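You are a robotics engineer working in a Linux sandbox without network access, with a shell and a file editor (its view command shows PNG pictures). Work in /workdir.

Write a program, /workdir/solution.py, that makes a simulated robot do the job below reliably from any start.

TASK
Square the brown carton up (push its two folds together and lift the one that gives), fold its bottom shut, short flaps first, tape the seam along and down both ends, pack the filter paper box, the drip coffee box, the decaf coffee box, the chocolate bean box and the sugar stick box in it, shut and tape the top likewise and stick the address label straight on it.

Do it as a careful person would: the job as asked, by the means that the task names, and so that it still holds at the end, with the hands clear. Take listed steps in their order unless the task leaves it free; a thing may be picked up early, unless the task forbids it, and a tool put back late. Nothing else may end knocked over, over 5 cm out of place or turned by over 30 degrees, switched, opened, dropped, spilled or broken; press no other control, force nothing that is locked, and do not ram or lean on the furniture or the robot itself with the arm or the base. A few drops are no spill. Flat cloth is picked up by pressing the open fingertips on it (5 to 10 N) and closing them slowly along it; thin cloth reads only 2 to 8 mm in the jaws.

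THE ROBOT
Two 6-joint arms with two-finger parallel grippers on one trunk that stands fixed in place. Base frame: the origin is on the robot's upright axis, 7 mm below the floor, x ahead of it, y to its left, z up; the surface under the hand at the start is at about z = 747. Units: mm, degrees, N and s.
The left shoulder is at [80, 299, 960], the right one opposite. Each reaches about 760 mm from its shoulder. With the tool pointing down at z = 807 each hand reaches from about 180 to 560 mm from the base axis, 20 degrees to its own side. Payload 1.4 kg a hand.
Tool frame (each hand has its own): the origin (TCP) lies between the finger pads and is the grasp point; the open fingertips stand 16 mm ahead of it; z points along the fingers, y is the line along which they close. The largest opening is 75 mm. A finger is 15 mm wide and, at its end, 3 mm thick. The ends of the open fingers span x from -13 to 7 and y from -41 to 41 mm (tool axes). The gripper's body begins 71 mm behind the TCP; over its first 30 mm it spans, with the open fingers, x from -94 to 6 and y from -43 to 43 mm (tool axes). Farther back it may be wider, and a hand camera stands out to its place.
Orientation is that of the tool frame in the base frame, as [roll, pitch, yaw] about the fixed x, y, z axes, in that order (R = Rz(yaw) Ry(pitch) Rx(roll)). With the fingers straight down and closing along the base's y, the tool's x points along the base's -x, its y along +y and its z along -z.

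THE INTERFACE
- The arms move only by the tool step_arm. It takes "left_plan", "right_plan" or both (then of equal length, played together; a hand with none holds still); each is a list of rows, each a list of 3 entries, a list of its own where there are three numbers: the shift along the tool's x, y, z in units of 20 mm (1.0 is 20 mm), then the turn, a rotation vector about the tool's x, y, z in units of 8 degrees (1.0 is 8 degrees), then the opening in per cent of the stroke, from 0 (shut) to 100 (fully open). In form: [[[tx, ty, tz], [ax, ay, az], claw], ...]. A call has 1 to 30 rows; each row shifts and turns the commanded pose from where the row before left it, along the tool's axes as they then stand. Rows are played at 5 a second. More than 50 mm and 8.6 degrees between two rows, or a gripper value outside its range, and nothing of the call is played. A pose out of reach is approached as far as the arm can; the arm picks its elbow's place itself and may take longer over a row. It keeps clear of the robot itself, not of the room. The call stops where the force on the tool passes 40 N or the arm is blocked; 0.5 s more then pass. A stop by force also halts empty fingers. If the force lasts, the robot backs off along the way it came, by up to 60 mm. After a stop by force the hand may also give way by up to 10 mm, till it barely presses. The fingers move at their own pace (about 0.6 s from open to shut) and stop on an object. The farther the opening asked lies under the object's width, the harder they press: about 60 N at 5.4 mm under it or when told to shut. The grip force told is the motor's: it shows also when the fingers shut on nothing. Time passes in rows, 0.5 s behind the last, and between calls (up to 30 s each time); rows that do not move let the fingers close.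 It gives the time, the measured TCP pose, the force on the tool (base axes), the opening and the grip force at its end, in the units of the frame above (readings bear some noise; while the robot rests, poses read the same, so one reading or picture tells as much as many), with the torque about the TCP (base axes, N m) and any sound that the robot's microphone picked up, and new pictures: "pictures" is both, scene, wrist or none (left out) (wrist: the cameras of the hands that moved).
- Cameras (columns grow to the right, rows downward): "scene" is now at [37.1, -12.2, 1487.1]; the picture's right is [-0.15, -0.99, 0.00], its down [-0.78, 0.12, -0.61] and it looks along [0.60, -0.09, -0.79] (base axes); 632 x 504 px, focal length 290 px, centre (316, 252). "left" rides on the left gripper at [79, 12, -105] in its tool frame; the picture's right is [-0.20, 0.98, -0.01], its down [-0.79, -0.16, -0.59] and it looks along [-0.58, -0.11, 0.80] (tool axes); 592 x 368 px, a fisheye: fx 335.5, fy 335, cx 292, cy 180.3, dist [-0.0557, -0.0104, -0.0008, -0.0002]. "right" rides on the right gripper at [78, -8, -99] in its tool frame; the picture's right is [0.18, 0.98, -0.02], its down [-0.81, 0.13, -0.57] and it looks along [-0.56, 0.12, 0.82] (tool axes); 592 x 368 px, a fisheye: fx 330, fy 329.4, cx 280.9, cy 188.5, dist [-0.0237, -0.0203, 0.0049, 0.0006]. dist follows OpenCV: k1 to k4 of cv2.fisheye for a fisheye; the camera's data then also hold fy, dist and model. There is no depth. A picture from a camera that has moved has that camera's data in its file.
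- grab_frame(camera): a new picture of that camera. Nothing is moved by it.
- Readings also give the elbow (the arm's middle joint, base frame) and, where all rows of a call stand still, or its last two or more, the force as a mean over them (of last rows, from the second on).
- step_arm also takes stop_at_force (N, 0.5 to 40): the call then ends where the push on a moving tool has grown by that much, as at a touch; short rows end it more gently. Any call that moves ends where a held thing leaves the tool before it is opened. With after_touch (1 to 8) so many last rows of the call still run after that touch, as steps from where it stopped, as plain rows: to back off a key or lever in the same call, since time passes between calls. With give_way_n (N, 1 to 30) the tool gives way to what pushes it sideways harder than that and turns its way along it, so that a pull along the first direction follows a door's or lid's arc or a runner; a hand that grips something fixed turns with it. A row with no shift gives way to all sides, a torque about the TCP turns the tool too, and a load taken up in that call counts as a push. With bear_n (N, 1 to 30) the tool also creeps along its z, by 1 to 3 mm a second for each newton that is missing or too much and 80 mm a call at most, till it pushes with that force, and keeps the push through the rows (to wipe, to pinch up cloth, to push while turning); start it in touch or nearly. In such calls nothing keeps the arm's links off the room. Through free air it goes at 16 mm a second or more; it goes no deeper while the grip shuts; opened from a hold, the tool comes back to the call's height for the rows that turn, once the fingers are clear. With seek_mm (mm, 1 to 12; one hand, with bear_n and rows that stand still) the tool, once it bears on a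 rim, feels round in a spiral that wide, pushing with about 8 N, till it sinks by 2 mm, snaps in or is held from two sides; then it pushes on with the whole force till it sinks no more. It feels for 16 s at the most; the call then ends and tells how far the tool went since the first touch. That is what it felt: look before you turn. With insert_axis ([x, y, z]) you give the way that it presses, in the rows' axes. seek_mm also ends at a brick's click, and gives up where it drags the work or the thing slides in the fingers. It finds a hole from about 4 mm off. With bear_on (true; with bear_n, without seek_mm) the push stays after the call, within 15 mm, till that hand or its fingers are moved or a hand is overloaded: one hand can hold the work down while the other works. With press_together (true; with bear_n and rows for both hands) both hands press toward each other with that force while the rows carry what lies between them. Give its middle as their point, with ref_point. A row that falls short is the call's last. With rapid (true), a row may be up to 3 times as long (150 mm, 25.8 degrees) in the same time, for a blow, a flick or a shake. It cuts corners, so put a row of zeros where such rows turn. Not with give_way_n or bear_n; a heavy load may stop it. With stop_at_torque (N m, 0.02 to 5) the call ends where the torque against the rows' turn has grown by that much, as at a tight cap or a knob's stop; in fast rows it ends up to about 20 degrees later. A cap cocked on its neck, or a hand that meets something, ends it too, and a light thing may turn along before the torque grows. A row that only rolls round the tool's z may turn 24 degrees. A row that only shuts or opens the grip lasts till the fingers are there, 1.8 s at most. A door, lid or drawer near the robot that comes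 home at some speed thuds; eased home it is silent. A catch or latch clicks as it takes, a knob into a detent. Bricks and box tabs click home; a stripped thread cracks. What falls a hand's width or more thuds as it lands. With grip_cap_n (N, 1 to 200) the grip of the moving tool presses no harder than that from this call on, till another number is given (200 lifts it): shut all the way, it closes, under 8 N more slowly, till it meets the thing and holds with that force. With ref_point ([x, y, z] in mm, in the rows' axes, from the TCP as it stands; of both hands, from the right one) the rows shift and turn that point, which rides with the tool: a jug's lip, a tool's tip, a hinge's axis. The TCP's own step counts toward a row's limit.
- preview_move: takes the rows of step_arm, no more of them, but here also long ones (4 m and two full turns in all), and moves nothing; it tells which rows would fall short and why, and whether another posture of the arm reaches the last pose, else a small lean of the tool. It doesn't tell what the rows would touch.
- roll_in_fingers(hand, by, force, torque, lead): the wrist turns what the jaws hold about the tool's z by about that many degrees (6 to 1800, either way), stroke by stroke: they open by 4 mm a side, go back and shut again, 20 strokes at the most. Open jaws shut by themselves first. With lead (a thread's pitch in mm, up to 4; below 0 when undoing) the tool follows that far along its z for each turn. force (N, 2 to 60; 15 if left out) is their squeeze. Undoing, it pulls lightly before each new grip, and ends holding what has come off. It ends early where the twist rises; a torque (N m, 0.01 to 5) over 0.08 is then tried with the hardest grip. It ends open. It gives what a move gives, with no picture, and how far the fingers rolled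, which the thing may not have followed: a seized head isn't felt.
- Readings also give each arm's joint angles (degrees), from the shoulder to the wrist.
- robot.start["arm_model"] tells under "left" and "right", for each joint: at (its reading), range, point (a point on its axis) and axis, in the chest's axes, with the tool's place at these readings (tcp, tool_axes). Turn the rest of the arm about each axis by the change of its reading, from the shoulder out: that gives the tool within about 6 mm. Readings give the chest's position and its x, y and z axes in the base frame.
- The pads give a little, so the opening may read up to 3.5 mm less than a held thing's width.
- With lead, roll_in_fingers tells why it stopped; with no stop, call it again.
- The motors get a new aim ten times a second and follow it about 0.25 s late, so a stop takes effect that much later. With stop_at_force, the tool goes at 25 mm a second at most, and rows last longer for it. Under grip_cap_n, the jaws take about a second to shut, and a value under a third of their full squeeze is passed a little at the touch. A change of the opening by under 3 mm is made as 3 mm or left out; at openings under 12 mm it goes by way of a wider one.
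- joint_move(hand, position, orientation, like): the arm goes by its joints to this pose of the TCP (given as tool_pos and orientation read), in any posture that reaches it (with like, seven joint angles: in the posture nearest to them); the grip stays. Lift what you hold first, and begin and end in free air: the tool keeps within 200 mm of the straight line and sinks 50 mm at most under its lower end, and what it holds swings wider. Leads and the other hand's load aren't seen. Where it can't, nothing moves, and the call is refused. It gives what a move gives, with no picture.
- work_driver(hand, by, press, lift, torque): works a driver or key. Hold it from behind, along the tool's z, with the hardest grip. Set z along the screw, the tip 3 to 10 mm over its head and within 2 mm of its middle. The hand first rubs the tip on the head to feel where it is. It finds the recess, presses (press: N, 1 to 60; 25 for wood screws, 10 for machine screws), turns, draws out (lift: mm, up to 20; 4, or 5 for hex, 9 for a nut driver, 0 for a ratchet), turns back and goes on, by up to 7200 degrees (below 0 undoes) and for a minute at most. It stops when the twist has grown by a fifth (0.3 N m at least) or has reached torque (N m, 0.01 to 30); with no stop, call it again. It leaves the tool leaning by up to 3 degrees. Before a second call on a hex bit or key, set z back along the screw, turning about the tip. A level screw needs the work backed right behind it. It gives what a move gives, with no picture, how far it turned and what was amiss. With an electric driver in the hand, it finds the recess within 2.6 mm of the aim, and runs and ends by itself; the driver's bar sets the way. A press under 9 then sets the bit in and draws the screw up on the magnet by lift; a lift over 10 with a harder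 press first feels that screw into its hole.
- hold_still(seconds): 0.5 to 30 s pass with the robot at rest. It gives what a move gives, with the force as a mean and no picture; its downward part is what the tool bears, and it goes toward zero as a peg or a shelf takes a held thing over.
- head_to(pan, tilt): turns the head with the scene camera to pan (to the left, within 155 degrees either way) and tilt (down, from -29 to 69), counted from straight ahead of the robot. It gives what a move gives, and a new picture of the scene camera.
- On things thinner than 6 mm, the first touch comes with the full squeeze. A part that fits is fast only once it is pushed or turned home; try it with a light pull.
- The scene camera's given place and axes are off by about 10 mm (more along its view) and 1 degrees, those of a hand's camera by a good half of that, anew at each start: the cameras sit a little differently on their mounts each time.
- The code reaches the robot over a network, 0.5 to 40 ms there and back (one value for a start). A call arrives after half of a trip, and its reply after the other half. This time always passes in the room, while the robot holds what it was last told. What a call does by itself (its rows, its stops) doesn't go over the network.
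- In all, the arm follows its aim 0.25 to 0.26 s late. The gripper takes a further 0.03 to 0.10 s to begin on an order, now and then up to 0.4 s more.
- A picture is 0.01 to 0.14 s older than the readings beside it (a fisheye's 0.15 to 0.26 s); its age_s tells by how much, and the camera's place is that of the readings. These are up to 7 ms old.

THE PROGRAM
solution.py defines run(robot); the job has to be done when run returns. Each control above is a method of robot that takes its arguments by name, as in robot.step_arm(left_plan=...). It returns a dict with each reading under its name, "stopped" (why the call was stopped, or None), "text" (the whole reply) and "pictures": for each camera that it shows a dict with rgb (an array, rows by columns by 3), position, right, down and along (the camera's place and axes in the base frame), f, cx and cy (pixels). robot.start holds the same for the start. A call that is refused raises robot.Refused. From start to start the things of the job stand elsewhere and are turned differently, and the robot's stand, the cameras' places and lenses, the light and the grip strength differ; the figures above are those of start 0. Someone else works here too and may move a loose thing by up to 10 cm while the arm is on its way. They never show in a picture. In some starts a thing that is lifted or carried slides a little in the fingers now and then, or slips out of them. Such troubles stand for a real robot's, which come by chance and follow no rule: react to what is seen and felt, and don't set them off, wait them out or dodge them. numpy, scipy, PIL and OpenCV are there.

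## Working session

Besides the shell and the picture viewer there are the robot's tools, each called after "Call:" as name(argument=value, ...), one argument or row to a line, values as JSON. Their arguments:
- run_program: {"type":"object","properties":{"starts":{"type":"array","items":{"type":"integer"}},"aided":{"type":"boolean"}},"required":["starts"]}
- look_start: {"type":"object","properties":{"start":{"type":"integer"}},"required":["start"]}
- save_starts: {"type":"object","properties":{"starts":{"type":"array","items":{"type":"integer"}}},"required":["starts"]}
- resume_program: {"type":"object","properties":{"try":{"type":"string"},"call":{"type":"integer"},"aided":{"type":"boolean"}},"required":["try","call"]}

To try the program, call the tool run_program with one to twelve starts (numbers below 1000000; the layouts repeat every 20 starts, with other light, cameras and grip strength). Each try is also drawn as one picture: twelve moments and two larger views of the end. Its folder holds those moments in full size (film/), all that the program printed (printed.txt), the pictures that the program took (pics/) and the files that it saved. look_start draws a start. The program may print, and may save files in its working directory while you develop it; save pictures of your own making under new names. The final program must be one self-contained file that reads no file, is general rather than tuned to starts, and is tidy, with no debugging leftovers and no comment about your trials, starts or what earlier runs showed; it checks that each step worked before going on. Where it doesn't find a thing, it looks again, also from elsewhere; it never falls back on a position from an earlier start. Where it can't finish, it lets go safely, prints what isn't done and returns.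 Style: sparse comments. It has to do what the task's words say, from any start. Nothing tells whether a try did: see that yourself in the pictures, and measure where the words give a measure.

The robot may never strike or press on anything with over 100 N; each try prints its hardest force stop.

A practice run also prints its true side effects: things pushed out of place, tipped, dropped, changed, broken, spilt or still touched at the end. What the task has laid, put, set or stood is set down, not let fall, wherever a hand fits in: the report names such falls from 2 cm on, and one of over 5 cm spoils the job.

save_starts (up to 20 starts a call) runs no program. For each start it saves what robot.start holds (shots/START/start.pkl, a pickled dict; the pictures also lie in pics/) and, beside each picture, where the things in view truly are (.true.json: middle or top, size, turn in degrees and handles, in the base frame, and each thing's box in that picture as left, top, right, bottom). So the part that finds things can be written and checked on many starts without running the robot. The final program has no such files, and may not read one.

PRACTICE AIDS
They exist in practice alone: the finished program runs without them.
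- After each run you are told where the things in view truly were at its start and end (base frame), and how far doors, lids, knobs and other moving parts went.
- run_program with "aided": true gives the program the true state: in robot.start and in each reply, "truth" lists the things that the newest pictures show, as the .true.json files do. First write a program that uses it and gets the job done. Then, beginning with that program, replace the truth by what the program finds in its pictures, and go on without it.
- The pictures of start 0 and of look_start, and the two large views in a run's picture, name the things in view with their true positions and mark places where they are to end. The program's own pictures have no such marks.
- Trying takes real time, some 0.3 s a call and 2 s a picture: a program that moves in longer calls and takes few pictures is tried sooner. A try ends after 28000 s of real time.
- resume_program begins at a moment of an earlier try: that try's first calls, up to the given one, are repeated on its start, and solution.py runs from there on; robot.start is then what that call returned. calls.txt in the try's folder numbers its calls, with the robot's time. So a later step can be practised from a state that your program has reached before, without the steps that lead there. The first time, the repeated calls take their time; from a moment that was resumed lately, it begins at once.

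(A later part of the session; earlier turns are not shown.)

Call:
run_program(
  starts=[1,3,4,5,6,8,9,10,12,16,18,19],
  aided=true,
)

```text
start 1: the program ran to its end; ended at 1717 s after 910 calls; force stops 0; side effects: none; picture: runs/078_start1/film.png
truly, at the start (base frame, mm): brown carton middle [354.0, 103.0, 742.0], turned -84.0 degrees; filter paper box middle [308.0, 304.0, 754.0], turned 111.0 degrees; brown carton inside top [310.0, 98.0, 818.0], turned -84.0 degrees; drip coffee box middle [225.0, 457.0, 760.0], turned -135.0 degrees; decaf coffee box middle [415.0, 260.0, 760.0], turned 167.0 degrees; chocolate bean box middle [363.0, 435.0, 757.0], turned 42.0 degrees; sugar stick box middle [210.0, 302.0, 755.0], turned -25.0 degrees; address label middle [371.0, -383.0, 815.0], turned -84.0 degrees; brown carton back bottom flap middle [281.0, -55.0, 751.0], turned to 0.0 degrees (shut 90.0, open 0.0); brown carton front bottom flap middle [266.0, 94.0, 742.0], turned to 0.0 degrees (shut 90.0, open 0.0); brown carton left bottom flap middle [266.0, 129.0, 748.0], turned to 0.0 degrees (shut 90.0, open 0.0); brown carton back wall middle [369.0, -46.0, 751.0], turned to 178.0 degrees (shut 90.0, open 0.0); brown carton left wall middle [351.0, 138.0, 748.0], turned to 2.0 degrees (shut 90.0, open 0.0); brown carton back top flap middle [458.0, -38.0, 751.0], turned to 0.0 degrees (shut 90.0, open 0.0); brown carton front top flap middle [443.0, 112.0, 742.0], turned to 0.0 degrees (shut 90.0, open 0.0); brown carton left top flap middle [435.0, 146.0, 748.0], turned to 0.0 degrees (shut 90.0, open 0.0)
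truly, at the end (base frame, mm): address label middle [427.0, 129.0, 845.0], turned -41.0 degrees; label feeder middle [404.0, -380.0, 777.0], turned -84.0 degrees; roast sample tin middle [402.0, -721.0, 771.0], turned -84.0 degrees; red tape gun middle [434.0, -231.0, 769.0], turned 5.0 degrees; roast sample tin middle [409.0, -795.0, 771.0], turned -84.0 degrees; riser knob middle [491.0, -708.0, 749.0], turned -84.0 degrees
truly, parts that move: brown carton back bottom flap turns from 90 (shut) to 0 (open) degrees: 0 at the start, -1.5 to 90.6 on the way, 90 at the end; brown carton front bottom flap turns from 90 (shut) to 0 (open) degrees: 0 at the start, -3.4 to 90.6 on the way, 90 at the end; brown carton left bottom flap turns from 90 (shut) to 0 (open) degrees: 0 at the start, 0 to 165.6 on the way, 89.9 at the end; brown carton back wall turns from 90 (shut) to 0 (open) degrees: 178 at the start, 45 to 178 on the way, 87.7 at the end; brown carton left wall turns from 90 (shut) to 0 (open) degrees: 2 at the start, 2 to 135 on the way, 92.3 at the end; brown carton back top flap turns from 90 (shut) to 0 (open) degrees: 0 at the start, -1.5 to 90.3 on the way, 90.2 at the end; brown carton front top flap turns from 90 (shut) to 0 (open) degrees: 0 at the start, -8 to 90.3 on the way, 90.2 at the end; brown carton left top flap turns from 90 (shut) to 0 (open) degrees: 0 at the start, 0 to 112 on the way, 90 at the end
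Trouble: the long flaps do not fold.

start 3: the program ran to its end; ended at 1691 s after 887 calls; force stops 0; side effects: none; picture: runs/078_start3/film.png
truly, at the start (base frame, mm): filter paper box middle [716.0, 393.0, 748.0], turned -115.0 degrees; brown carton inside top [426.0, 255.0, 812.0], turned -113.0 degrees; drip coffee box middle [608.0, 492.0, 754.0], turned 43.0 degrees; decaf coffee box middle [312.0, 315.0, 754.0], turned -84.0 degrees; chocolate bean box middle [344.0, 473.0, 751.0], turned 62.0 degrees; sugar stick box middle [660.0, 116.0, 749.0], turned 47.0 degrees; address label middle [539.0, -366.0, 809.0], turned -76.0 degrees; brown carton left bottom flap middle [403.0, 303.0, 742.0], turned to 0.0 degrees (shut 90.0, open 0.0); brown carton front bottom flap middle [386.0, 272.0, 735.0], turned to 0.0 degrees (shut 90.0, open 0.0); red tape gun middle [467.0, -182.0, 763.0], turned -4.0 degrees; label feeder middle [571.0, -358.0, 771.0], turned -76.0 degrees; brown carton back bottom flap middle [326.0, 135.0, 744.0], turned to 0.0 degrees (shut 90.0, open 0.0); brown carton left wall middle [481.0, 269.0, 742.0], turned to 2.0 degrees (shut 90.0, open 0.0); brown carton right bottom flap middle [316.0, 101.0, 738.0], turned to -0.0 degrees (shut 90.0, open 0.0); brown carton back wall middle [408.0, 99.0, 744.0], turned to 178.0 degrees (shut 90.0, open 0.0); brown carton right wall middle [394.0, 67.0, 738.0], turned to 2.0 degrees (shut 90.0, open 0.0)
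truly, at the end (base frame, mm): roast sample tin middle [475.0, -684.0, 765.0], turned -87.0 degrees; label feeder middle [571.0, -358.0, 771.0], turned -76.0 degrees; roast sample tin middle [479.0, -759.0, 765.0], turned -87.0 degrees
truly, parts that move: brown carton left bottom flap turns from 90 (shut) to 0 (open) degrees: 0 at the start, 0 to 165.8 on the way, 89.9 at the end; brown carton front bottom flap turns from 90 (shut) to 0 (open) degrees: 0 at the start, -4.4 to 90.6 on the way, 90.1 at the end; brown carton back bottom flap turns from 90 (shut) to 0 (open) degrees: 0 at the start, -1.5 to 90.6 on the way, 90.1 at the end; brown carton left wall turns from 90 (shut) to 0 (open) degrees: 2 at the start, 2 to 113.1 on the way, 92.3 at the end; brown carton right bottom flap turns from 90 (shut) to 0 (open) degrees: -0 at the start, -0 to 168.9 on the way, 89.8 at the end; brown carton back wall turns from 90 (shut) to 0 (open) degrees: 178 at the start, 45 to 178 on the way, 87.7 at the end; brown carton right wall turns from 90 (shut) to 0 (open) degrees: 2 at the start, 2 to 135 on the way, 92.3 at the end; brown carton left top flap turns from 90 (shut) to 0 (open) degrees: 0 at the start, 0 to 111.2 on the way, 89.9 at the end
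Trouble: the filter paper box is not where it was.
Trouble: the tape gun is not seen in the right hand.

start 4: the program ran to its end; ended at 1570 s after 815 calls; force stops 0; side effects: none; picture: runs/078_start4/film.png
truly, at the start (base frame, mm): brown carton middle [341.0, 190.0, 732.0], turned -76.0 degrees; filter paper box middle [581.0, 535.0, 745.0], turned -145.0 degrees; brown carton inside top [297.0, 180.0, 809.0], turned -76.0 degrees; drip coffee box middle [589.0, 383.0, 751.0], turned 47.0 degrees; decaf coffee box middle [331.0, 420.0, 751.0], turned 13.0 degrees; chocolate bean box middle [456.0, 446.0, 748.0], turned -18.0 degrees; sugar stick box middle [461.0, 378.0, 746.0], turned 176.0 degrees; address label middle [306.0, -327.0, 806.0], turned -80.0 degrees; brown carton back bottom flap middle [291.0, 23.0, 742.0], turned to 0.0 degrees (shut 90.0, open 0.0); brown carton back wall middle [377.0, 45.0, 742.0], turned to 178.0 degrees (shut 90.0, open 0.0); brown carton front bottom flap middle [254.0, 169.0, 732.0], turned to 0.0 degrees (shut 90.0, open 0.0); brown carton back top flap middle [463.0, 66.0, 742.0], turned to 0.0 degrees (shut 90.0, open 0.0); brown carton left bottom flap middle [250.0, 204.0, 739.0], turned to 0.0 degrees (shut 90.0, open 0.0); brown carton left wall middle [332.0, 224.0, 739.0], turned to 2.0 degrees (shut 90.0, open 0.0); red tape gun middle [466.0, -151.0, 760.0], turned -11.0 degrees; brown carton front top flap middle [427.0, 212.0, 732.0], turned to 0.0 degrees (shut 90.0, open 0.0)
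truly, at the end (base frame, mm): brown carton middle [493.0, 62.0, 783.0], turned -134.0 degrees; address label middle [424.0, 124.0, 836.0], turned -40.0 degrees; label feeder middle [338.0, -322.0, 768.0], turned -80.0 degrees; roast sample tin middle [417.0, -635.0, 762.0], turned -89.0 degrees; roast sample tin middle [418.0, -710.0, 762.0], turned -89.0 degrees; riser knob middle [507.0, -629.0, 740.0], turned -89.0 degrees; roast sample tin middle [419.0, -785.0, 762.0], turned -89.0 degrees; riser knob middle [508.0, -682.0, 740.0], turned -89.0 degrees
truly, parts that move: brown carton back bottom flap turns from 90 (shut) to 0 (open) degrees: 0 at the start, -1.1 to 90.6 on the way, 90.1 at the end; brown carton back wall turns from 90 (shut) to 0 (open) degrees: 178 at the start, 45 to 178 on the way, 88.5 at the end; brown carton front bottom flap turns from 90 (shut) to 0 (open) degrees: 0 at the start, -3.6 to 90.6 on the way, 90 at the end; brown carton back top flap turns from 90 (shut) to 0 (open) degrees: 0 at the start, -0.1 to 90.3 on the way, 90.2 at the end; brown carton left bottom flap turns from 90 (shut) to 0 (open) degrees: 0 at the start, 0 to 166.9 on the way, 89.9 at the end; brown carton left wall turns from 90 (shut) to 0 (open) degrees: 2 at the start, 2 to 112.8 on the way, 92.3 at the end; brown carton front top flap turns from 90 (shut) to 0 (open) degrees: 0 at the start, -0.3 to 90.3 on the way, 90.2 at the end; brown carton left top flap turns from 90 (shut) to 0 (open) degrees: 0 at the start, 0 to 111.9 on the way, 90 at the end

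start 5: the program ran to its end; ended at 1077 s after 521 calls; force stops 0; side effects: none; picture: runs/078_start5/film.png
truly, at the start (base frame, mm): brown carton middle [448.0, -3.0, 739.0], turned -103.0 degrees; filter paper box middle [717.0, 216.0, 751.0], turned 69.0 degrees; brown carton inside top [405.0, 7.0, 816.0], turned -103.0 degrees; drip coffee box middle [381.0, 185.0, 757.0], turned -86.0 degrees; decaf coffee box middle [511.0, 231.0, 757.0], turned 34.0 degrees; chocolate bean box middle [672.0, 30.0, 754.0], turned 59.0 degrees; sugar stick box middle [629.0, -82.0, 752.0], turned 164.0 degrees; address label middle [453.0, -534.0, 812.0], turned -120.0 degrees; brown carton back bottom flap middle [329.0, -130.0, 748.0], turned to 0.0 degrees (shut 90.0, open 0.0); brown carton right bottom flap middle [325.0, -165.0, 742.0], turned to -0.0 degrees (shut 90.0, open 0.0); brown carton back wall middle [415.0, -149.0, 748.0], turned to 178.0 degrees (shut 90.0, open 0.0); brown carton front bottom flap middle [362.0, 16.0, 739.0], turned to 0.0 degrees (shut 90.0, open 0.0); brown carton left bottom flap middle [373.0, 50.0, 746.0], turned to 0.0 degrees (shut 90.0, open 0.0); brown carton back top flap middle [502.0, -169.0, 748.0], turned to 0.0 degrees (shut 90.0, open 0.0); brown carton left wall middle [456.0, 31.0, 746.0], turned to 2.0 degrees (shut 90.0, open 0.0); brown carton front top flap middle [535.0, -23.0, 739.0], turned to 0.0 degrees (shut 90.0, open 0.0)
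truly, at the end (base frame, mm): filter paper box middle [692.0, 242.0, 751.0], turned 47.0 degrees; decaf coffee box middle [590.0, 376.0, 757.0], turned -26.0 degrees; address label middle [453.0, -534.0, 812.0], turned -120.0 degrees; label feeder middle [481.0, -551.0, 775.0], turned -120.0 degrees; red tape gun middle [490.0, -359.0, 766.0], turned -11.0 degrees; roast sample tin middle [328.0, -820.0, 768.0], turned -97.0 degrees; slate coaster middle [509.0, 678.0, 741.0], turned -33.0 degrees
truly, parts that move: brown carton back bottom flap turns from 90 (shut) to 0 (open) degrees: 0 at the start, -1.5 to 90.9 on the way, 90.4 at the end; brown carton right bottom flap turns from 90 (shut) to 0 (open) degrees: -0 at the start, -0 to 168.7 on the way, 97.6 at the end; brown carton back wall turns from 90 (shut) to 0 (open) degrees: 178 at the start, 45 to 178 on the way, 87.8 at the end; brown carton front bottom flap turns from 90 (shut) to 0 (open) degrees: 0 at the start, -3.2 to 90.7 on the way, 90.5 at the end; brown carton left bottom flap turns from 90 (shut) to 0 (open) degrees: 0 at the start, 0 to 164.2 on the way, 94.8 at the end; brown carton back top flap turns from 90 (shut) to 0 (open) degrees: 0 at the start, 0 to 1.6 on the way, 0.8 at the end; brown carton left wall turns from 90 (shut) to 0 (open) degrees: 2 at the start, 2 to 135 on the way, 92.2 at the end; brown carton front top flap turns from 90 (shut) to 0 (open) degrees: 0 at the start, 0 to 1.9 on the way, 0.3 at the end
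Trouble: the drip coffee box is not where it was.
Trouble: the filter paper box is not where it was.
Trouble: the filter paper box is not where it was.
Trouble: the left hand missed the filter paper box.
Trouble: the left hand missed the filter paper box.
Trouble: the filter paper box is not where it was.

start 6: the program ran to its end; ended at 1530 s after 802 calls; force stops 0; side effects: mo label is still touched; picture: runs/078_start6/film.png
truly, at the start (base frame, mm): brown carton middle [364.0, 28.0, 746.0], turned -81.0 degrees; filter paper box middle [612.0, 305.0, 758.0], turned 68.0 degrees; brown carton inside top [320.0, 21.0, 823.0], turned -81.0 degrees; drip coffee box middle [251.0, 254.0, 764.0], turned 71.0 degrees; decaf coffee box middle [486.0, 280.0, 764.0], turned 80.0 degrees; chocolate bean box middle [557.0, -51.0, 761.0], turned -75.0 degrees; sugar stick box middle [367.0, 349.0, 759.0], turned -88.0 degrees; address label middle [323.0, -442.0, 820.0], turned -118.0 degrees; brown carton back bottom flap middle [299.0, -134.0, 755.0], turned to 0.0 degrees (shut 90.0, open 0.0); brown carton front bottom flap middle [276.0, 14.0, 746.0], turned to 0.0 degrees (shut 90.0, open 0.0); brown carton back wall middle [387.0, -121.0, 755.0], turned to 178.0 degrees (shut 90.0, open 0.0); brown carton left bottom flap middle [275.0, 50.0, 753.0], turned to 0.0 degrees (shut 90.0, open 0.0); brown carton left wall middle [359.0, 62.0, 753.0], turned to 2.0 degrees (shut 90.0, open 0.0); slate coaster middle [382.0, 660.0, 748.0], turned 44.0 degrees; brown carton back top flap middle [475.0, -107.0, 755.0], turned to 0.0 degrees (shut 90.0, open 0.0); brown carton front top flap middle [452.0, 41.0, 746.0], turned to 0.0 degrees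 (shut 90.0, open 0.0)
truly, at the end (base frame, mm): address label middle [460.0, 87.0, 902.0], turned -13.0 degrees; brown carton back top flap middle [448.0, 109.0, 847.0], turned to 90.3 degrees (shut 90.0, open 0.0); brown carton front top flap middle [524.0, 98.0, 847.0], turned to 90.3 degrees (shut 90.0, open 0.0); brown carton back wall middle [410.0, 112.0, 797.0], turned to 88.0 degrees (shut 90.0, open 0.0); brown carton right wall middle [476.0, -8.0, 797.0], turned to 92.0 degrees (shut 90.0, open 0.0); brown carton back bottom flap middle [448.0, 109.0, 746.0], turned to 90.0 degrees (shut 90.0, open 0.0); brown carton left wall middle [495.0, 215.0, 797.0], turned to 92.0 degrees (shut 90.0, open 0.0); carton leaflet middle [717.0, -112.0, 877.0], turned -98.0 degrees; red tape gun middle [396.0, -279.0, 773.0], turned -8.0 degrees
truly, parts that move: brown carton back bottom flap turns from 90 (shut) to 0 (open) degrees: 0 at the start, -1.5 to 90.9 on the way, 90 at the end; brown carton front bottom flap turns from 90 (shut) to 0 (open) degrees: 0 at the start, -3.1 to 90.9 on the way, 90.1 at the end; brown carton back wall turns from 90 (shut) to 0 (open) degrees: 178 at the start, 45 to 178 on the way, 88 at the end; brown carton left bottom flap turns from 90 (shut) to 0 (open) degrees: 0 at the start, 0 to 166 on the way, 89.9 at the end; brown carton left wall turns from 90 (shut) to 0 (open) degrees: 2 at the start, 2 to 135 on the way, 92 at the end; brown carton back top flap turns from 90 (shut) to 0 (open) degrees: 0 at the start, -0.1 to 90.3 on the way, 90.3 at the end; brown carton front top flap turns from 90 (shut) to 0 (open) degrees: 0 at the start, -0.1 to 90.3 on the way, 90.3 at the end; brown carton left top flap turns from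 90 (shut) to 0 (open) degrees: 0 at the start, 0 to 110.1 on the way, 90 at the end
Trouble: the right hand cannot reach [389. 141. 919.].
Trouble: the right hand cannot reach [390. 140. 919.].
Trouble: the right hand cannot reach [392. 135. 919.].
Trouble: the right hand cannot reach [391. 135. 919.].

start 8: the program ran to its end; ended at 1743 s after 907 calls; force stops 0; side effects: none; picture: runs/078_start8/film.png
truly, at the start (base frame, mm): filter paper box middle [658.0, 33.0, 748.0], turned 79.0 degrees; brown carton inside top [457.0, 193.0, 813.0], turned -115.0 degrees; drip coffee box middle [444.0, 505.0, 754.0], turned -165.0 degrees; decaf coffee box middle [719.0, 417.0, 754.0], turned -49.0 degrees; chocolate bean box middle [692.0, 243.0, 751.0], turned 107.0 degrees; sugar stick box middle [383.0, 409.0, 749.0], turned 69.0 degrees; address label middle [369.0, -383.0, 810.0], turned -115.0 degrees; label feeder middle [399.0, -397.0, 772.0], turned -115.0 degrees; red tape gun middle [465.0, -218.0, 763.0], turned -16.0 degrees; slate coaster middle [482.0, 817.0, 738.0], turned -3.0 degrees; roast sample tin middle [423.0, -702.0, 765.0], turned -92.0 degrees; riser knob middle [513.0, -701.0, 743.0], turned -92.0 degrees; size sign middle [593.0, 793.0, 769.0], turned -115.0 degrees; brown carton right top flap middle [497.0, -29.0, 739.0], turned to -0.0 degrees (shut 90.0, open 0.0)
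truly, at the end (base frame, mm): address label middle [466.0, 95.0, 839.0], turned -9.0 degrees; label feeder middle [399.0, -397.0, 772.0], turned -115.0 degrees; roast sample tin middle [423.0, -702.0, 765.0], turned -92.0 degrees; roast sample tin middle [421.0, -777.0, 765.0], turned -92.0 degrees; riser knob middle [513.0, -701.0, 743.0], turned -92.0 degrees; red tape gun middle [470.0, -213.0, 763.0], turned -13.0 degrees
truly, parts that move: brown carton right top flap turns from 90 (shut) to 0 (open) degrees: -0 at the start, -0.6 to 105.9 on the way, 89.9 at the end; brown carton left bottom flap turns from 90 (shut) to 0 (open) degrees: 0 at the start, 0 to 165.4 on the way, 90 at the end; brown carton front bottom flap turns from 90 (shut) to 0 (open) degrees: 0 at the start, -3.3 to 90.7 on the way, 90.1 at the end; brown carton left wall turns from 90 (shut) to 0 (open) degrees: 2 at the start, 2 to 135 on the way, 91.9 at the end; brown carton back bottom flap turns from 90 (shut) to 0 (open) degrees: 0 at the start, -1.5 to 90.9 on the way, 90.1 at the end; brown carton right bottom flap turns from 90 (shut) to 0 (open) degrees: -0 at the start, -0 to 169.8 on the way, 89.7 at the end; brown carton back wall turns from 90 (shut) to 0 (open) degrees: 178 at the start, 45 to 178 on the way, 88.1 at the end; brown carton left top flap turns from 90 (shut) to 0 (open) degrees: 0 at the start, 0 to 110 on the way, 89.9 at the end
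Trouble: stopped in row 2 (left hand): the held thing left the tool; the commanded pose is now the measured one.
Trouble: stopped in row 10 (left hand): the held thing left the tool; the commanded pose is now the measured one.

start 9: the program ran to its end; ended at 1429 s after 756 calls; force stops 0; side effects: none; picture: runs/078_start9/film.png
truly, at the start (base frame, mm): brown carton middle [366.0, 93.0, 747.0], turned -99.0 degrees; filter paper box middle [404.0, 397.0, 760.0], turned -178.0 degrees; brown carton inside top [322.0, 100.0, 824.0], turned -99.0 degrees; drip coffee box middle [315.0, 480.0, 766.0], turned -75.0 degrees; decaf coffee box middle [260.0, 307.0, 766.0], turned -156.0 degrees; chocolate bean box middle [590.0, 344.0, 763.0], turned 56.0 degrees; sugar stick box middle [449.0, 294.0, 761.0], turned -65.0 degrees; address label middle [419.0, -400.0, 821.0], turned -72.0 degrees; label feeder middle [450.0, -389.0, 783.0], turned -72.0 degrees; red tape gun middle [472.0, -210.0, 775.0], turned -4.0 degrees; brown carton left bottom flap middle [288.0, 141.0, 754.0], turned to 0.0 degrees (shut 90.0, open 0.0); brown carton left wall middle [372.0, 128.0, 754.0], turned to 2.0 degrees (shut 90.0, open 0.0); brown carton right wall middle [337.0, -90.0, 750.0], turned to 2.0 degrees (shut 90.0, open 0.0); brown carton front bottom flap middle [278.0, 107.0, 747.0], turned to 0.0 degrees (shut 90.0, open 0.0); brown carton right top flap middle [421.0, -103.0, 750.0], turned to -0.0 degrees (shut 90.0, open 0.0); brown carton right bottom flap middle [253.0, -76.0, 750.0], turned to -0.0 degrees (shut 90.0, open 0.0)
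truly, at the end (base frame, mm): address label middle [469.0, 104.0, 851.0], turned -6.0 degrees; label feeder middle [450.0, -389.0, 783.0], turned -72.0 degrees; roast sample tin middle [408.0, -715.0, 777.0], turned -87.0 degrees; roast sample tin middle [412.0, -790.0, 777.0], turned -87.0 degrees; riser knob middle [497.0, -706.0, 755.0], turned -87.0 degrees
truly, parts that move: brown carton left bottom flap turns from 90 (shut) to 0 (open) degrees: 0 at the start, 0 to 166.5 on the way, 90 at the end; brown carton left wall turns from 90 (shut) to 0 (open) degrees: 2 at the start, 2 to 135 on the way, 92.3 at the end; brown carton right wall turns from 90 (shut) to 0 (open) degrees: 2 at the start, 2 to 135 on the way, 92.3 at the end; brown carton front bottom flap turns from 90 (shut) to 0 (open) degrees: 0 at the start, -2.7 to 90.6 on the way, 90.1 at the end; brown carton right top flap turns from 90 (shut) to 0 (open) degrees: -0 at the start, -0.9 to 105.9 on the way, 89.9 at the end; brown carton right bottom flap turns from 90 (shut) to 0 (open) degrees: -0 at the start, -0 to 168.6 on the way, 89.8 at the end; brown carton back wall turns from 90 (shut) to 0 (open) degrees: 178 at the start, 45 to 178 on the way, 87.7 at the end; brown carton back top flap turns from 90 (shut) to 0 (open) degrees: 0 at the start, 0 to 90.3 on the way, 90.2 at the end

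start 10: the program ran to its end; ended at 778 s after 414 calls; force stops 0; side effects: mo gun is still touched; picture: runs/078_start10/film.png
truly, at the start (base frame, mm): brown carton middle [391.0, 27.0, 733.0], turned -94.0 degrees; filter paper box middle [277.0, 240.0, 745.0], turned 21.0 degrees; brown carton inside top [347.0, 30.0, 809.0], turned -94.0 degrees; drip coffee box middle [318.0, 398.0, 751.0], turned 101.0 degrees; decaf coffee box middle [520.0, 273.0, 751.0], turned -7.0 degrees; chocolate bean box middle [475.0, 165.0, 748.0], turned -22.0 degrees; sugar stick box middle [514.0, 363.0, 746.0], turned 55.0 degrees; address label middle [320.0, -512.0, 806.0], turned -88.0 degrees; brown carton back bottom flap middle [291.0, -116.0, 742.0], turned to 0.0 degrees (shut 90.0, open 0.0); brown carton back wall middle [380.0, -123.0, 742.0], turned to 178.0 degrees (shut 90.0, open 0.0); brown carton front bottom flap middle [303.0, 34.0, 733.0], turned to 0.0 degrees (shut 90.0, open 0.0); brown carton left bottom flap middle [309.0, 68.0, 739.0], turned to 0.0 degrees (shut 90.0, open 0.0); brown carton left wall middle [394.0, 62.0, 739.0], turned to 2.0 degrees (shut 90.0, open 0.0); brown carton back top flap middle [469.0, -129.0, 742.0], turned to 0.0 degrees (shut 90.0, open 0.0); brown carton front top flap middle [480.0, 20.0, 733.0], turned to 0.0 degrees (shut 90.0, open 0.0); brown carton left top flap middle [479.0, 55.0, 739.0], turned to 0.0 degrees (shut 90.0, open 0.0)
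truly, at the end (base frame, mm): brown carton middle [394.0, 132.0, 857.0], turned -94.0 degrees; filter paper box middle [410.0, 401.0, 745.0], turned 92.0 degrees; address label middle [320.0, -512.0, 806.0], turned -88.0 degrees; red tape gun middle [345.0, -293.0, 760.0], turned -1.0 degrees; label feeder middle [353.0, -510.0, 768.0], turned -88.0 degrees; brown carton right top flap middle [462.0, 17.0, 772.0], turned to -0.0 degrees (shut 90.0, open 0.0); brown carton right wall middle [462.0, 17.0, 857.0], turned to 91.6 degrees (shut 90.0, open 0.0); carton leaflet middle [665.0, -189.0, 863.0], turned -89.0 degrees; brown carton right bottom flap middle [464.0, 55.0, 897.0], turned to 100.1 degrees (shut 90.0, open 0.0); brown carton left top flap middle [479.0, 240.0, 772.0], turned to -0.0 degrees (shut 90.0, open 0.0); brown carton front bottom flap middle [432.0, 129.0, 907.0], turned to 90.7 degrees (shut 90.0, open 0.0)
truly, parts that move: brown carton back bottom flap turns from 90 (shut) to 0 (open) degrees: 0 at the start, -1.5 to 90.8 on the way, 90.7 at the end; brown carton back wall turns from 90 (shut) to 0 (open) degrees: 178 at the start, 45.1 to 178 on the way, 88.4 at the end; brown carton front bottom flap turns from 90 (shut) to 0 (open) degrees: 0 at the start, -3.7 to 90.7 on the way, 90.7 at the end; brown carton left bottom flap turns from 90 (shut) to 0 (open) degrees: 0 at the start, 0 to 166.6 on the way, 100 at the end; brown carton left wall turns from 90 (shut) to 0 (open) degrees: 2 at the start, 2 to 134.9 on the way, 92.4 at the end; brown carton back top flap turns from 90 (shut) to 0 (open) degrees: 0 at the start, 0 to 1.6 on the way, 0.3 at the end; brown carton front top flap turns from 90 (shut) to 0 (open) degrees: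 0 at the start, -0.7 to 1.9 on the way, -0.6 at the end; brown carton left top flap turns from 90 (shut) to 0 (open) degrees: 0 at the start, 0 to 0 on the way, -0 at the end
Trouble: the tape gun's roller has lost its way on the carton.
Trouble: an arm fell short of its goal.
Trouble: an arm fell short of its goal.
Trouble: an arm fell short of its goal.
Trouble: an arm fell short of its goal.

start 12: the program ran to its end; ended at 1609 s after 845 calls; force stops 0; side effects: none; picture: runs/078_start12/film.png
truly, at the start (base frame, mm): brown carton middle [280.0, 79.0, 743.0], turned -79.0 degrees; filter paper box middle [360.0, 432.0, 756.0], turned 28.0 degrees; brown carton inside top [236.0, 70.0, 820.0], turned -79.0 degrees; drip coffee box middle [377.0, 313.0, 762.0], turned -94.0 degrees; decaf coffee box middle [479.0, 166.0, 762.0], turned 111.0 degrees; chocolate bean box middle [286.0, 245.0, 759.0], turned -6.0 degrees; sugar stick box middle [581.0, 259.0, 757.0], turned -60.0 degrees; address label middle [305.0, -480.0, 817.0], turned -111.0 degrees; brown carton back wall middle [310.0, -68.0, 753.0], turned to 178.0 degrees (shut 90.0, open 0.0); brown carton back bottom flap middle [223.0, -86.0, 753.0], turned to 0.0 degrees (shut 90.0, open 0.0); brown carton back top flap middle [397.0, -51.0, 753.0], turned to 0.0 degrees (shut 90.0, open 0.0); brown carton front bottom flap middle [193.0, 61.0, 743.0], turned to 0.0 degrees (shut 90.0, open 0.0); brown carton left top flap middle [356.0, 130.0, 750.0], turned to 0.0 degrees (shut 90.0, open 0.0); brown carton left wall middle [273.0, 113.0, 750.0], turned to 2.0 degrees (shut 90.0, open 0.0); brown carton left bottom flap middle [190.0, 96.0, 750.0], turned to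 0.0 degrees (shut 90.0, open 0.0); brown carton front top flap middle [367.0, 96.0, 743.0], turned to 0.0 degrees (shut 90.0, open 0.0)
truly, at the end (base frame, mm): brown carton middle [488.0, 54.0, 794.0], turned -140.0 degrees; address label middle [434.0, 122.0, 847.0], turned -49.0 degrees; label feeder middle [335.0, -492.0, 779.0], turned -111.0 degrees; red tape gun middle [380.0, -292.0, 771.0], turned -14.0 degrees; roast sample tin middle [292.0, -781.0, 773.0], turned -94.0 degrees; riser knob middle [382.0, -783.0, 751.0], turned -94.0 degrees; roast sample tin middle [287.0, -856.0, 773.0], turned -94.0 degrees
truly, parts that move: brown carton back wall turns from 90 (shut) to 0 (open) degrees: 178 at the start, 45 to 178 on the way, 87.9 at the end; brown carton back bottom flap turns from 90 (shut) to 0 (open) degrees: 0 at the start, -0.6 to 90.7 on the way, 90.1 at the end; brown carton back top flap turns from 90 (shut) to 0 (open) degrees: 0 at the start, 0 to 90.3 on the way, 90.2 at the end; brown carton front bottom flap turns from 90 (shut) to 0 (open) degrees: 0 at the start, -3.1 to 90.6 on the way, 90 at the end; brown carton left top flap turns from 90 (shut) to 0 (open) degrees: 0 at the start, -0.4 to 111.8 on the way, 90 at the end; brown carton left wall turns from 90 (shut) to 0 (open) degrees: 2 at the start, 2 to 109.6 on the way, 92.1 at the end; brown carton left bottom flap turns from 90 (shut) to 0 (open) degrees: 0 at the start, 0 to 167.2 on the way, 90 at the end; brown carton front top flap turns from 90 (shut) to 0 (open) degrees: 0 at the start, -0.4 to 90.3 on the way, 90.2 at the end

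start 16: the program ran to its end; ended at 1075 s after 578 calls; force stops 0; side effects: mo gun is still touched; picture: runs/078_start16/film.png
truly, at the start (base frame, mm): filter paper box middle [467.0, 252.0, 751.0], turned -142.0 degrees; brown carton inside top [470.0, 82.0, 816.0], turned -101.0 degrees; drip coffee box middle [695.0, 86.0, 757.0], turned -82.0 degrees; decaf coffee box middle [611.0, 336.0, 757.0], turned 14.0 degrees; chocolate bean box middle [472.0, 468.0, 754.0], turned -146.0 degrees; sugar stick box middle [672.0, 237.0, 752.0], turned 15.0 degrees; address label middle [592.0, -439.0, 812.0], turned -75.0 degrees; brown carton back bottom flap middle [399.0, -57.0, 748.0], turned to 0.0 degrees (shut 90.0, open 0.0); brown carton right bottom flap middle [396.0, -92.0, 742.0], turned to -0.0 degrees (shut 90.0, open 0.0); brown carton left bottom flap middle [436.0, 124.0, 746.0], turned to 0.0 degrees (shut 90.0, open 0.0); brown carton front bottom flap middle [426.0, 90.0, 739.0], turned to 0.0 degrees (shut 90.0, open 0.0); brown carton back wall middle [486.0, -73.0, 748.0], turned to 178.0 degrees (shut 90.0, open 0.0); brown carton left wall middle [520.0, 109.0, 746.0], turned to 2.0 degrees (shut 90.0, open 0.0); red tape gun middle [492.0, -253.0, 766.0], turned -7.0 degrees; brown carton back top flap middle [574.0, -90.0, 748.0], turned to 0.0 degrees (shut 90.0, open 0.0); brown carton left top flap middle [603.0, 93.0, 746.0], turned to 0.0 degrees (shut 90.0, open 0.0)
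truly, at the end (base frame, mm): brown carton middle [366.0, 132.0, 864.0], turned -90.0 degrees; filter paper box middle [433.0, 359.0, 751.0], turned 176.0 degrees; drip coffee box middle [579.0, 537.0, 757.0], turned 0.0 degrees; decaf coffee box middle [590.0, 433.0, 757.0], turned 52.0 degrees; chocolate bean box middle [472.0, 468.0, 754.0], turned -146.0 degrees; sugar stick box middle [393.0, 525.0, 752.0], turned 1.0 degrees; red tape gun middle [352.0, -12.0, 1180.0], turned -1.0 degrees; brown carton front bottom flap middle [396.0, 132.0, 938.0], turned to 52.1 degrees (shut 90.0, open 0.0); brown carton right bottom flap middle [440.0, 61.0, 904.0], turned to 99.4 degrees (shut 90.0, open 0.0); brown carton back bottom flap middle [504.0, 138.0, 949.0], turned to 23.5 degrees (shut 90.0, open 0.0); brown carton right wall middle [442.0, 23.0, 864.0], turned to 92.4 degrees (shut 90.0, open 0.0); brown carton left bottom flap middle [444.0, 209.0, 905.0], turned to 97.9 degrees (shut 90.0, open 0.0); brown carton back wall middle [519.0, 138.0, 864.0], turned to 87.6 degrees (shut 90.0, open 0.0); brown carton front top flap middle [366.0, 132.0, 775.0], turned to 0.5 degrees (shut 90.0, open 0.0); brown carton right top flap middle [442.0, 23.0, 779.0], turned to -0.0 degrees (shut 90.0, open 0.0)
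truly, parts that move: brown carton back bottom flap turns from 90 (shut) to 0 (open) degrees: 0 at the start, -0.4 to 54.9 on the way, 23.5 at the end; brown carton right bottom flap turns from 90 (shut) to 0 (open) degrees: -0 at the start, -0 to 168 on the way, 99.4 at the end; brown carton left bottom flap turns from 90 (shut) to 0 (open) degrees: 0 at the start, -0.1 to 165.3 on the way, 97.9 at the end; brown carton front bottom flap turns from 90 (shut) to 0 (open) degrees: 0 at the start, -1.9 to 90.5 on the way, 52.1 at the end; brown carton back wall turns from 90 (shut) to 0 (open) degrees: 178 at the start, 45 to 178 on the way, 87.6 at the end; brown carton left wall turns from 90 (shut) to 0 (open) degrees: 2 at the start, 2 to 135 on the way, 92.4 at the end; brown carton back top flap turns from 90 (shut) to 0 (open) degrees: 0 at the start, -3.4 to 1.4 on the way, 1.1 at the end; brown carton left top flap turns from 90 (shut) to 0 (open) degrees: 0 at the start, 0 to 0 on the way, -0 at the end
Trouble: the drip coffee box is not where it was.
Trouble: stopped in row 6 (right hand): the held thing left the tool; the commanded pose is now the measured one.
Trouble: the tape gun is not seen in the right hand.
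Trouble: the left hand missed the tape gun's handle.
Trouble: the carton is not where it was.
Trouble: an arm fell short of its goal.

start 18: the program ran to its end; ended at 1654 s after 874 calls; force stops 0; side effects: none; picture: runs/078_start18/film.png
truly, at the start (base frame, mm): brown carton middle [433.0, 101.0, 735.0], turned -99.0 degrees; filter paper box middle [270.0, 292.0, 747.0], turned -4.0 degrees; brown carton inside top [389.0, 108.0, 812.0], turned -99.0 degrees; drip coffee box middle [602.0, 326.0, 753.0], turned -34.0 degrees; decaf coffee box middle [404.0, 416.0, 753.0], turned -22.0 degrees; chocolate bean box middle [243.0, 152.0, 750.0], turned -4.0 degrees; sugar stick box middle [464.0, 303.0, 748.0], turned 2.0 degrees; address label middle [332.0, -408.0, 808.0], turned -88.0 degrees; brown carton back bottom flap middle [322.0, -33.0, 744.0], turned to 0.0 degrees (shut 90.0, open 0.0); brown carton back wall middle [409.0, -47.0, 744.0], turned to 178.0 degrees (shut 90.0, open 0.0); brown carton front bottom flap middle [345.0, 115.0, 735.0], turned to 0.0 degrees (shut 90.0, open 0.0); brown carton left bottom flap middle [355.0, 149.0, 741.0], turned to 0.0 degrees (shut 90.0, open 0.0); brown carton left wall middle [439.0, 136.0, 741.0], turned to 2.0 degrees (shut 90.0, open 0.0); brown carton back top flap middle [497.0, -61.0, 744.0], turned to 0.0 degrees (shut 90.0, open 0.0); red tape gun middle [346.0, -264.0, 762.0], turned 20.0 degrees; brown carton left top flap middle [523.0, 122.0, 741.0], turned to 0.0 degrees (shut 90.0, open 0.0)
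truly, at the end (base frame, mm): address label middle [427.0, 141.0, 838.0], turned -47.0 degrees; label feeder middle [365.0, -407.0, 771.0], turned -88.0 degrees; roast sample tin middle [332.0, -721.0, 764.0], turned -90.0 degrees; red tape gun middle [350.0, -264.0, 762.0], turned 22.0 degrees; riser knob middle [422.0, -716.0, 742.0], turned -90.0 degrees; roast sample tin middle [332.0, -796.0, 764.0], turned -90.0 degrees; riser post middle [507.0, -723.0, 795.0], turned -90.0 degrees; riser knob middle [422.0, -769.0, 742.0], turned -90.0 degrees; riser post middle [507.0, -771.0, 795.0], turned -90.0 degrees
truly, parts that move: brown carton back bottom flap turns from 90 (shut) to 0 (open) degrees: 0 at the start, 0 to 90.6 on the way, 90 at the end; brown carton back wall turns from 90 (shut) to 0 (open) degrees: 178 at the start, 47.9 to 178 on the way, 87.8 at the end; brown carton front bottom flap turns from 90 (shut) to 0 (open) degrees: 0 at the start, -3.7 to 90.6 on the way, 90 at the end; brown carton left bottom flap turns from 90 (shut) to 0 (open) degrees: 0 at the start, 0 to 167.3 on the way, 89.9 at the end; brown carton left wall turns from 90 (shut) to 0 (open) degrees: 2 at the start, 2 to 106.1 on the way, 92.2 at the end; brown carton back top flap turns from 90 (shut) to 0 (open) degrees: 0 at the start, -0.2 to 90.3 on the way, 90.3 at the end; brown carton left top flap turns from 90 (shut) to 0 (open) degrees: 0 at the start, 0 to 111.8 on the way, 89.9 at the end; brown carton front top flap turns from 90 (shut) to 0 (open) degrees: 0 at the start, -0.3 to 90.3 on the way, 90.2 at the end
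Trouble: the chocolate bean box is not where it was.
Trouble: the decaf coffee box is not where it was.

start 19: the program ran to its end; ended at 968 s after 511 calls; force stops 0; side effects: none; picture: runs/078_start19/film.png
truly, at the start (base frame, mm): brown carton middle [453.0, 51.0, 751.0], turned -79.0 degrees; filter paper box middle [604.0, 338.0, 764.0], turned 106.0 degrees; brown carton inside top [409.0, 42.0, 828.0], turned -79.0 degrees; drip coffee box middle [490.0, 414.0, 770.0], turned -164.0 degrees; decaf coffee box middle [624.0, 152.0, 770.0], turned 144.0 degrees; chocolate bean box middle [452.0, 256.0, 767.0], turned 63.0 degrees; sugar stick box middle [346.0, 280.0, 765.0], turned 2.0 degrees; address label middle [488.0, -471.0, 825.0], turned -81.0 degrees; brown carton front bottom flap middle [366.0, 34.0, 751.0], turned to 0.0 degrees (shut 90.0, open 0.0); brown carton back bottom flap middle [394.0, -113.0, 761.0], turned to 0.0 degrees (shut 90.0, open 0.0); brown carton left bottom flap middle [363.0, 69.0, 758.0], turned to 0.0 degrees (shut 90.0, open 0.0); brown carton back wall middle [481.0, -96.0, 761.0], turned to 178.0 degrees (shut 90.0, open 0.0); brown carton left wall middle [447.0, 85.0, 758.0], turned to 2.0 degrees (shut 90.0, open 0.0); slate coaster middle [328.0, 694.0, 754.0], turned 24.0 degrees; brown carton front top flap middle [541.0, 67.0, 751.0], turned to 0.0 degrees (shut 90.0, open 0.0); brown carton left top flap middle [530.0, 101.0, 758.0], turned to 0.0 degrees (shut 90.0, open 0.0)
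truly, at the end (base frame, mm): address label middle [488.0, -471.0, 825.0], turned -81.0 degrees; label feeder middle [520.0, -465.0, 787.0], turned -81.0 degrees; red tape gun middle [509.0, -282.0, 779.0], turned 38.0 degrees
truly, parts that move: brown carton front bottom flap turns from 90 (shut) to 0 (open) degrees: 0 at the start, -3.2 to 90.6 on the way, 52.6 at the end; brown carton back bottom flap turns from 90 (shut) to 0 (open) degrees: 0 at the start, -2.4 to 90.7 on the way, 52.6 at the end; brown carton left bottom flap turns from 90 (shut) to 0 (open) degrees: 0 at the start, 0 to 165.8 on the way, 98.7 at the end; brown carton back wall turns from 90 (shut) to 0 (open) degrees: 178 at the start, 45 to 178 on the way, 87.6 at the end; brown carton left wall turns from 90 (shut) to 0 (open) degrees: 2 at the start, 2 to 135 on the way, 92.4 at the end; brown carton front top flap turns from 90 (shut) to 0 (open) degrees: 0 at the start, -0.2 to 1.5 on the way, 0.5 at the end; brown carton left top flap turns from 90 (shut) to 0 (open) degrees: 0 at the start, 0 to 0 on the way, -0 at the end; brown carton back top flap turns from 90 (shut) to 0 (open) degrees: 0 at the start, 0 to 3.5 on the way, 0.8 at the end
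Trouble: the filter paper box is not where it was.
Trouble: the right hand cannot reach [ 467.   80. 1009.].
Trouble: the right hand cannot reach [ 466.   79. 1009.].
Trouble: the right hand cannot reach [ 467.   79. 1009.].
Trouble: the right hand cannot reach [ 466.   79. 1009.].
```

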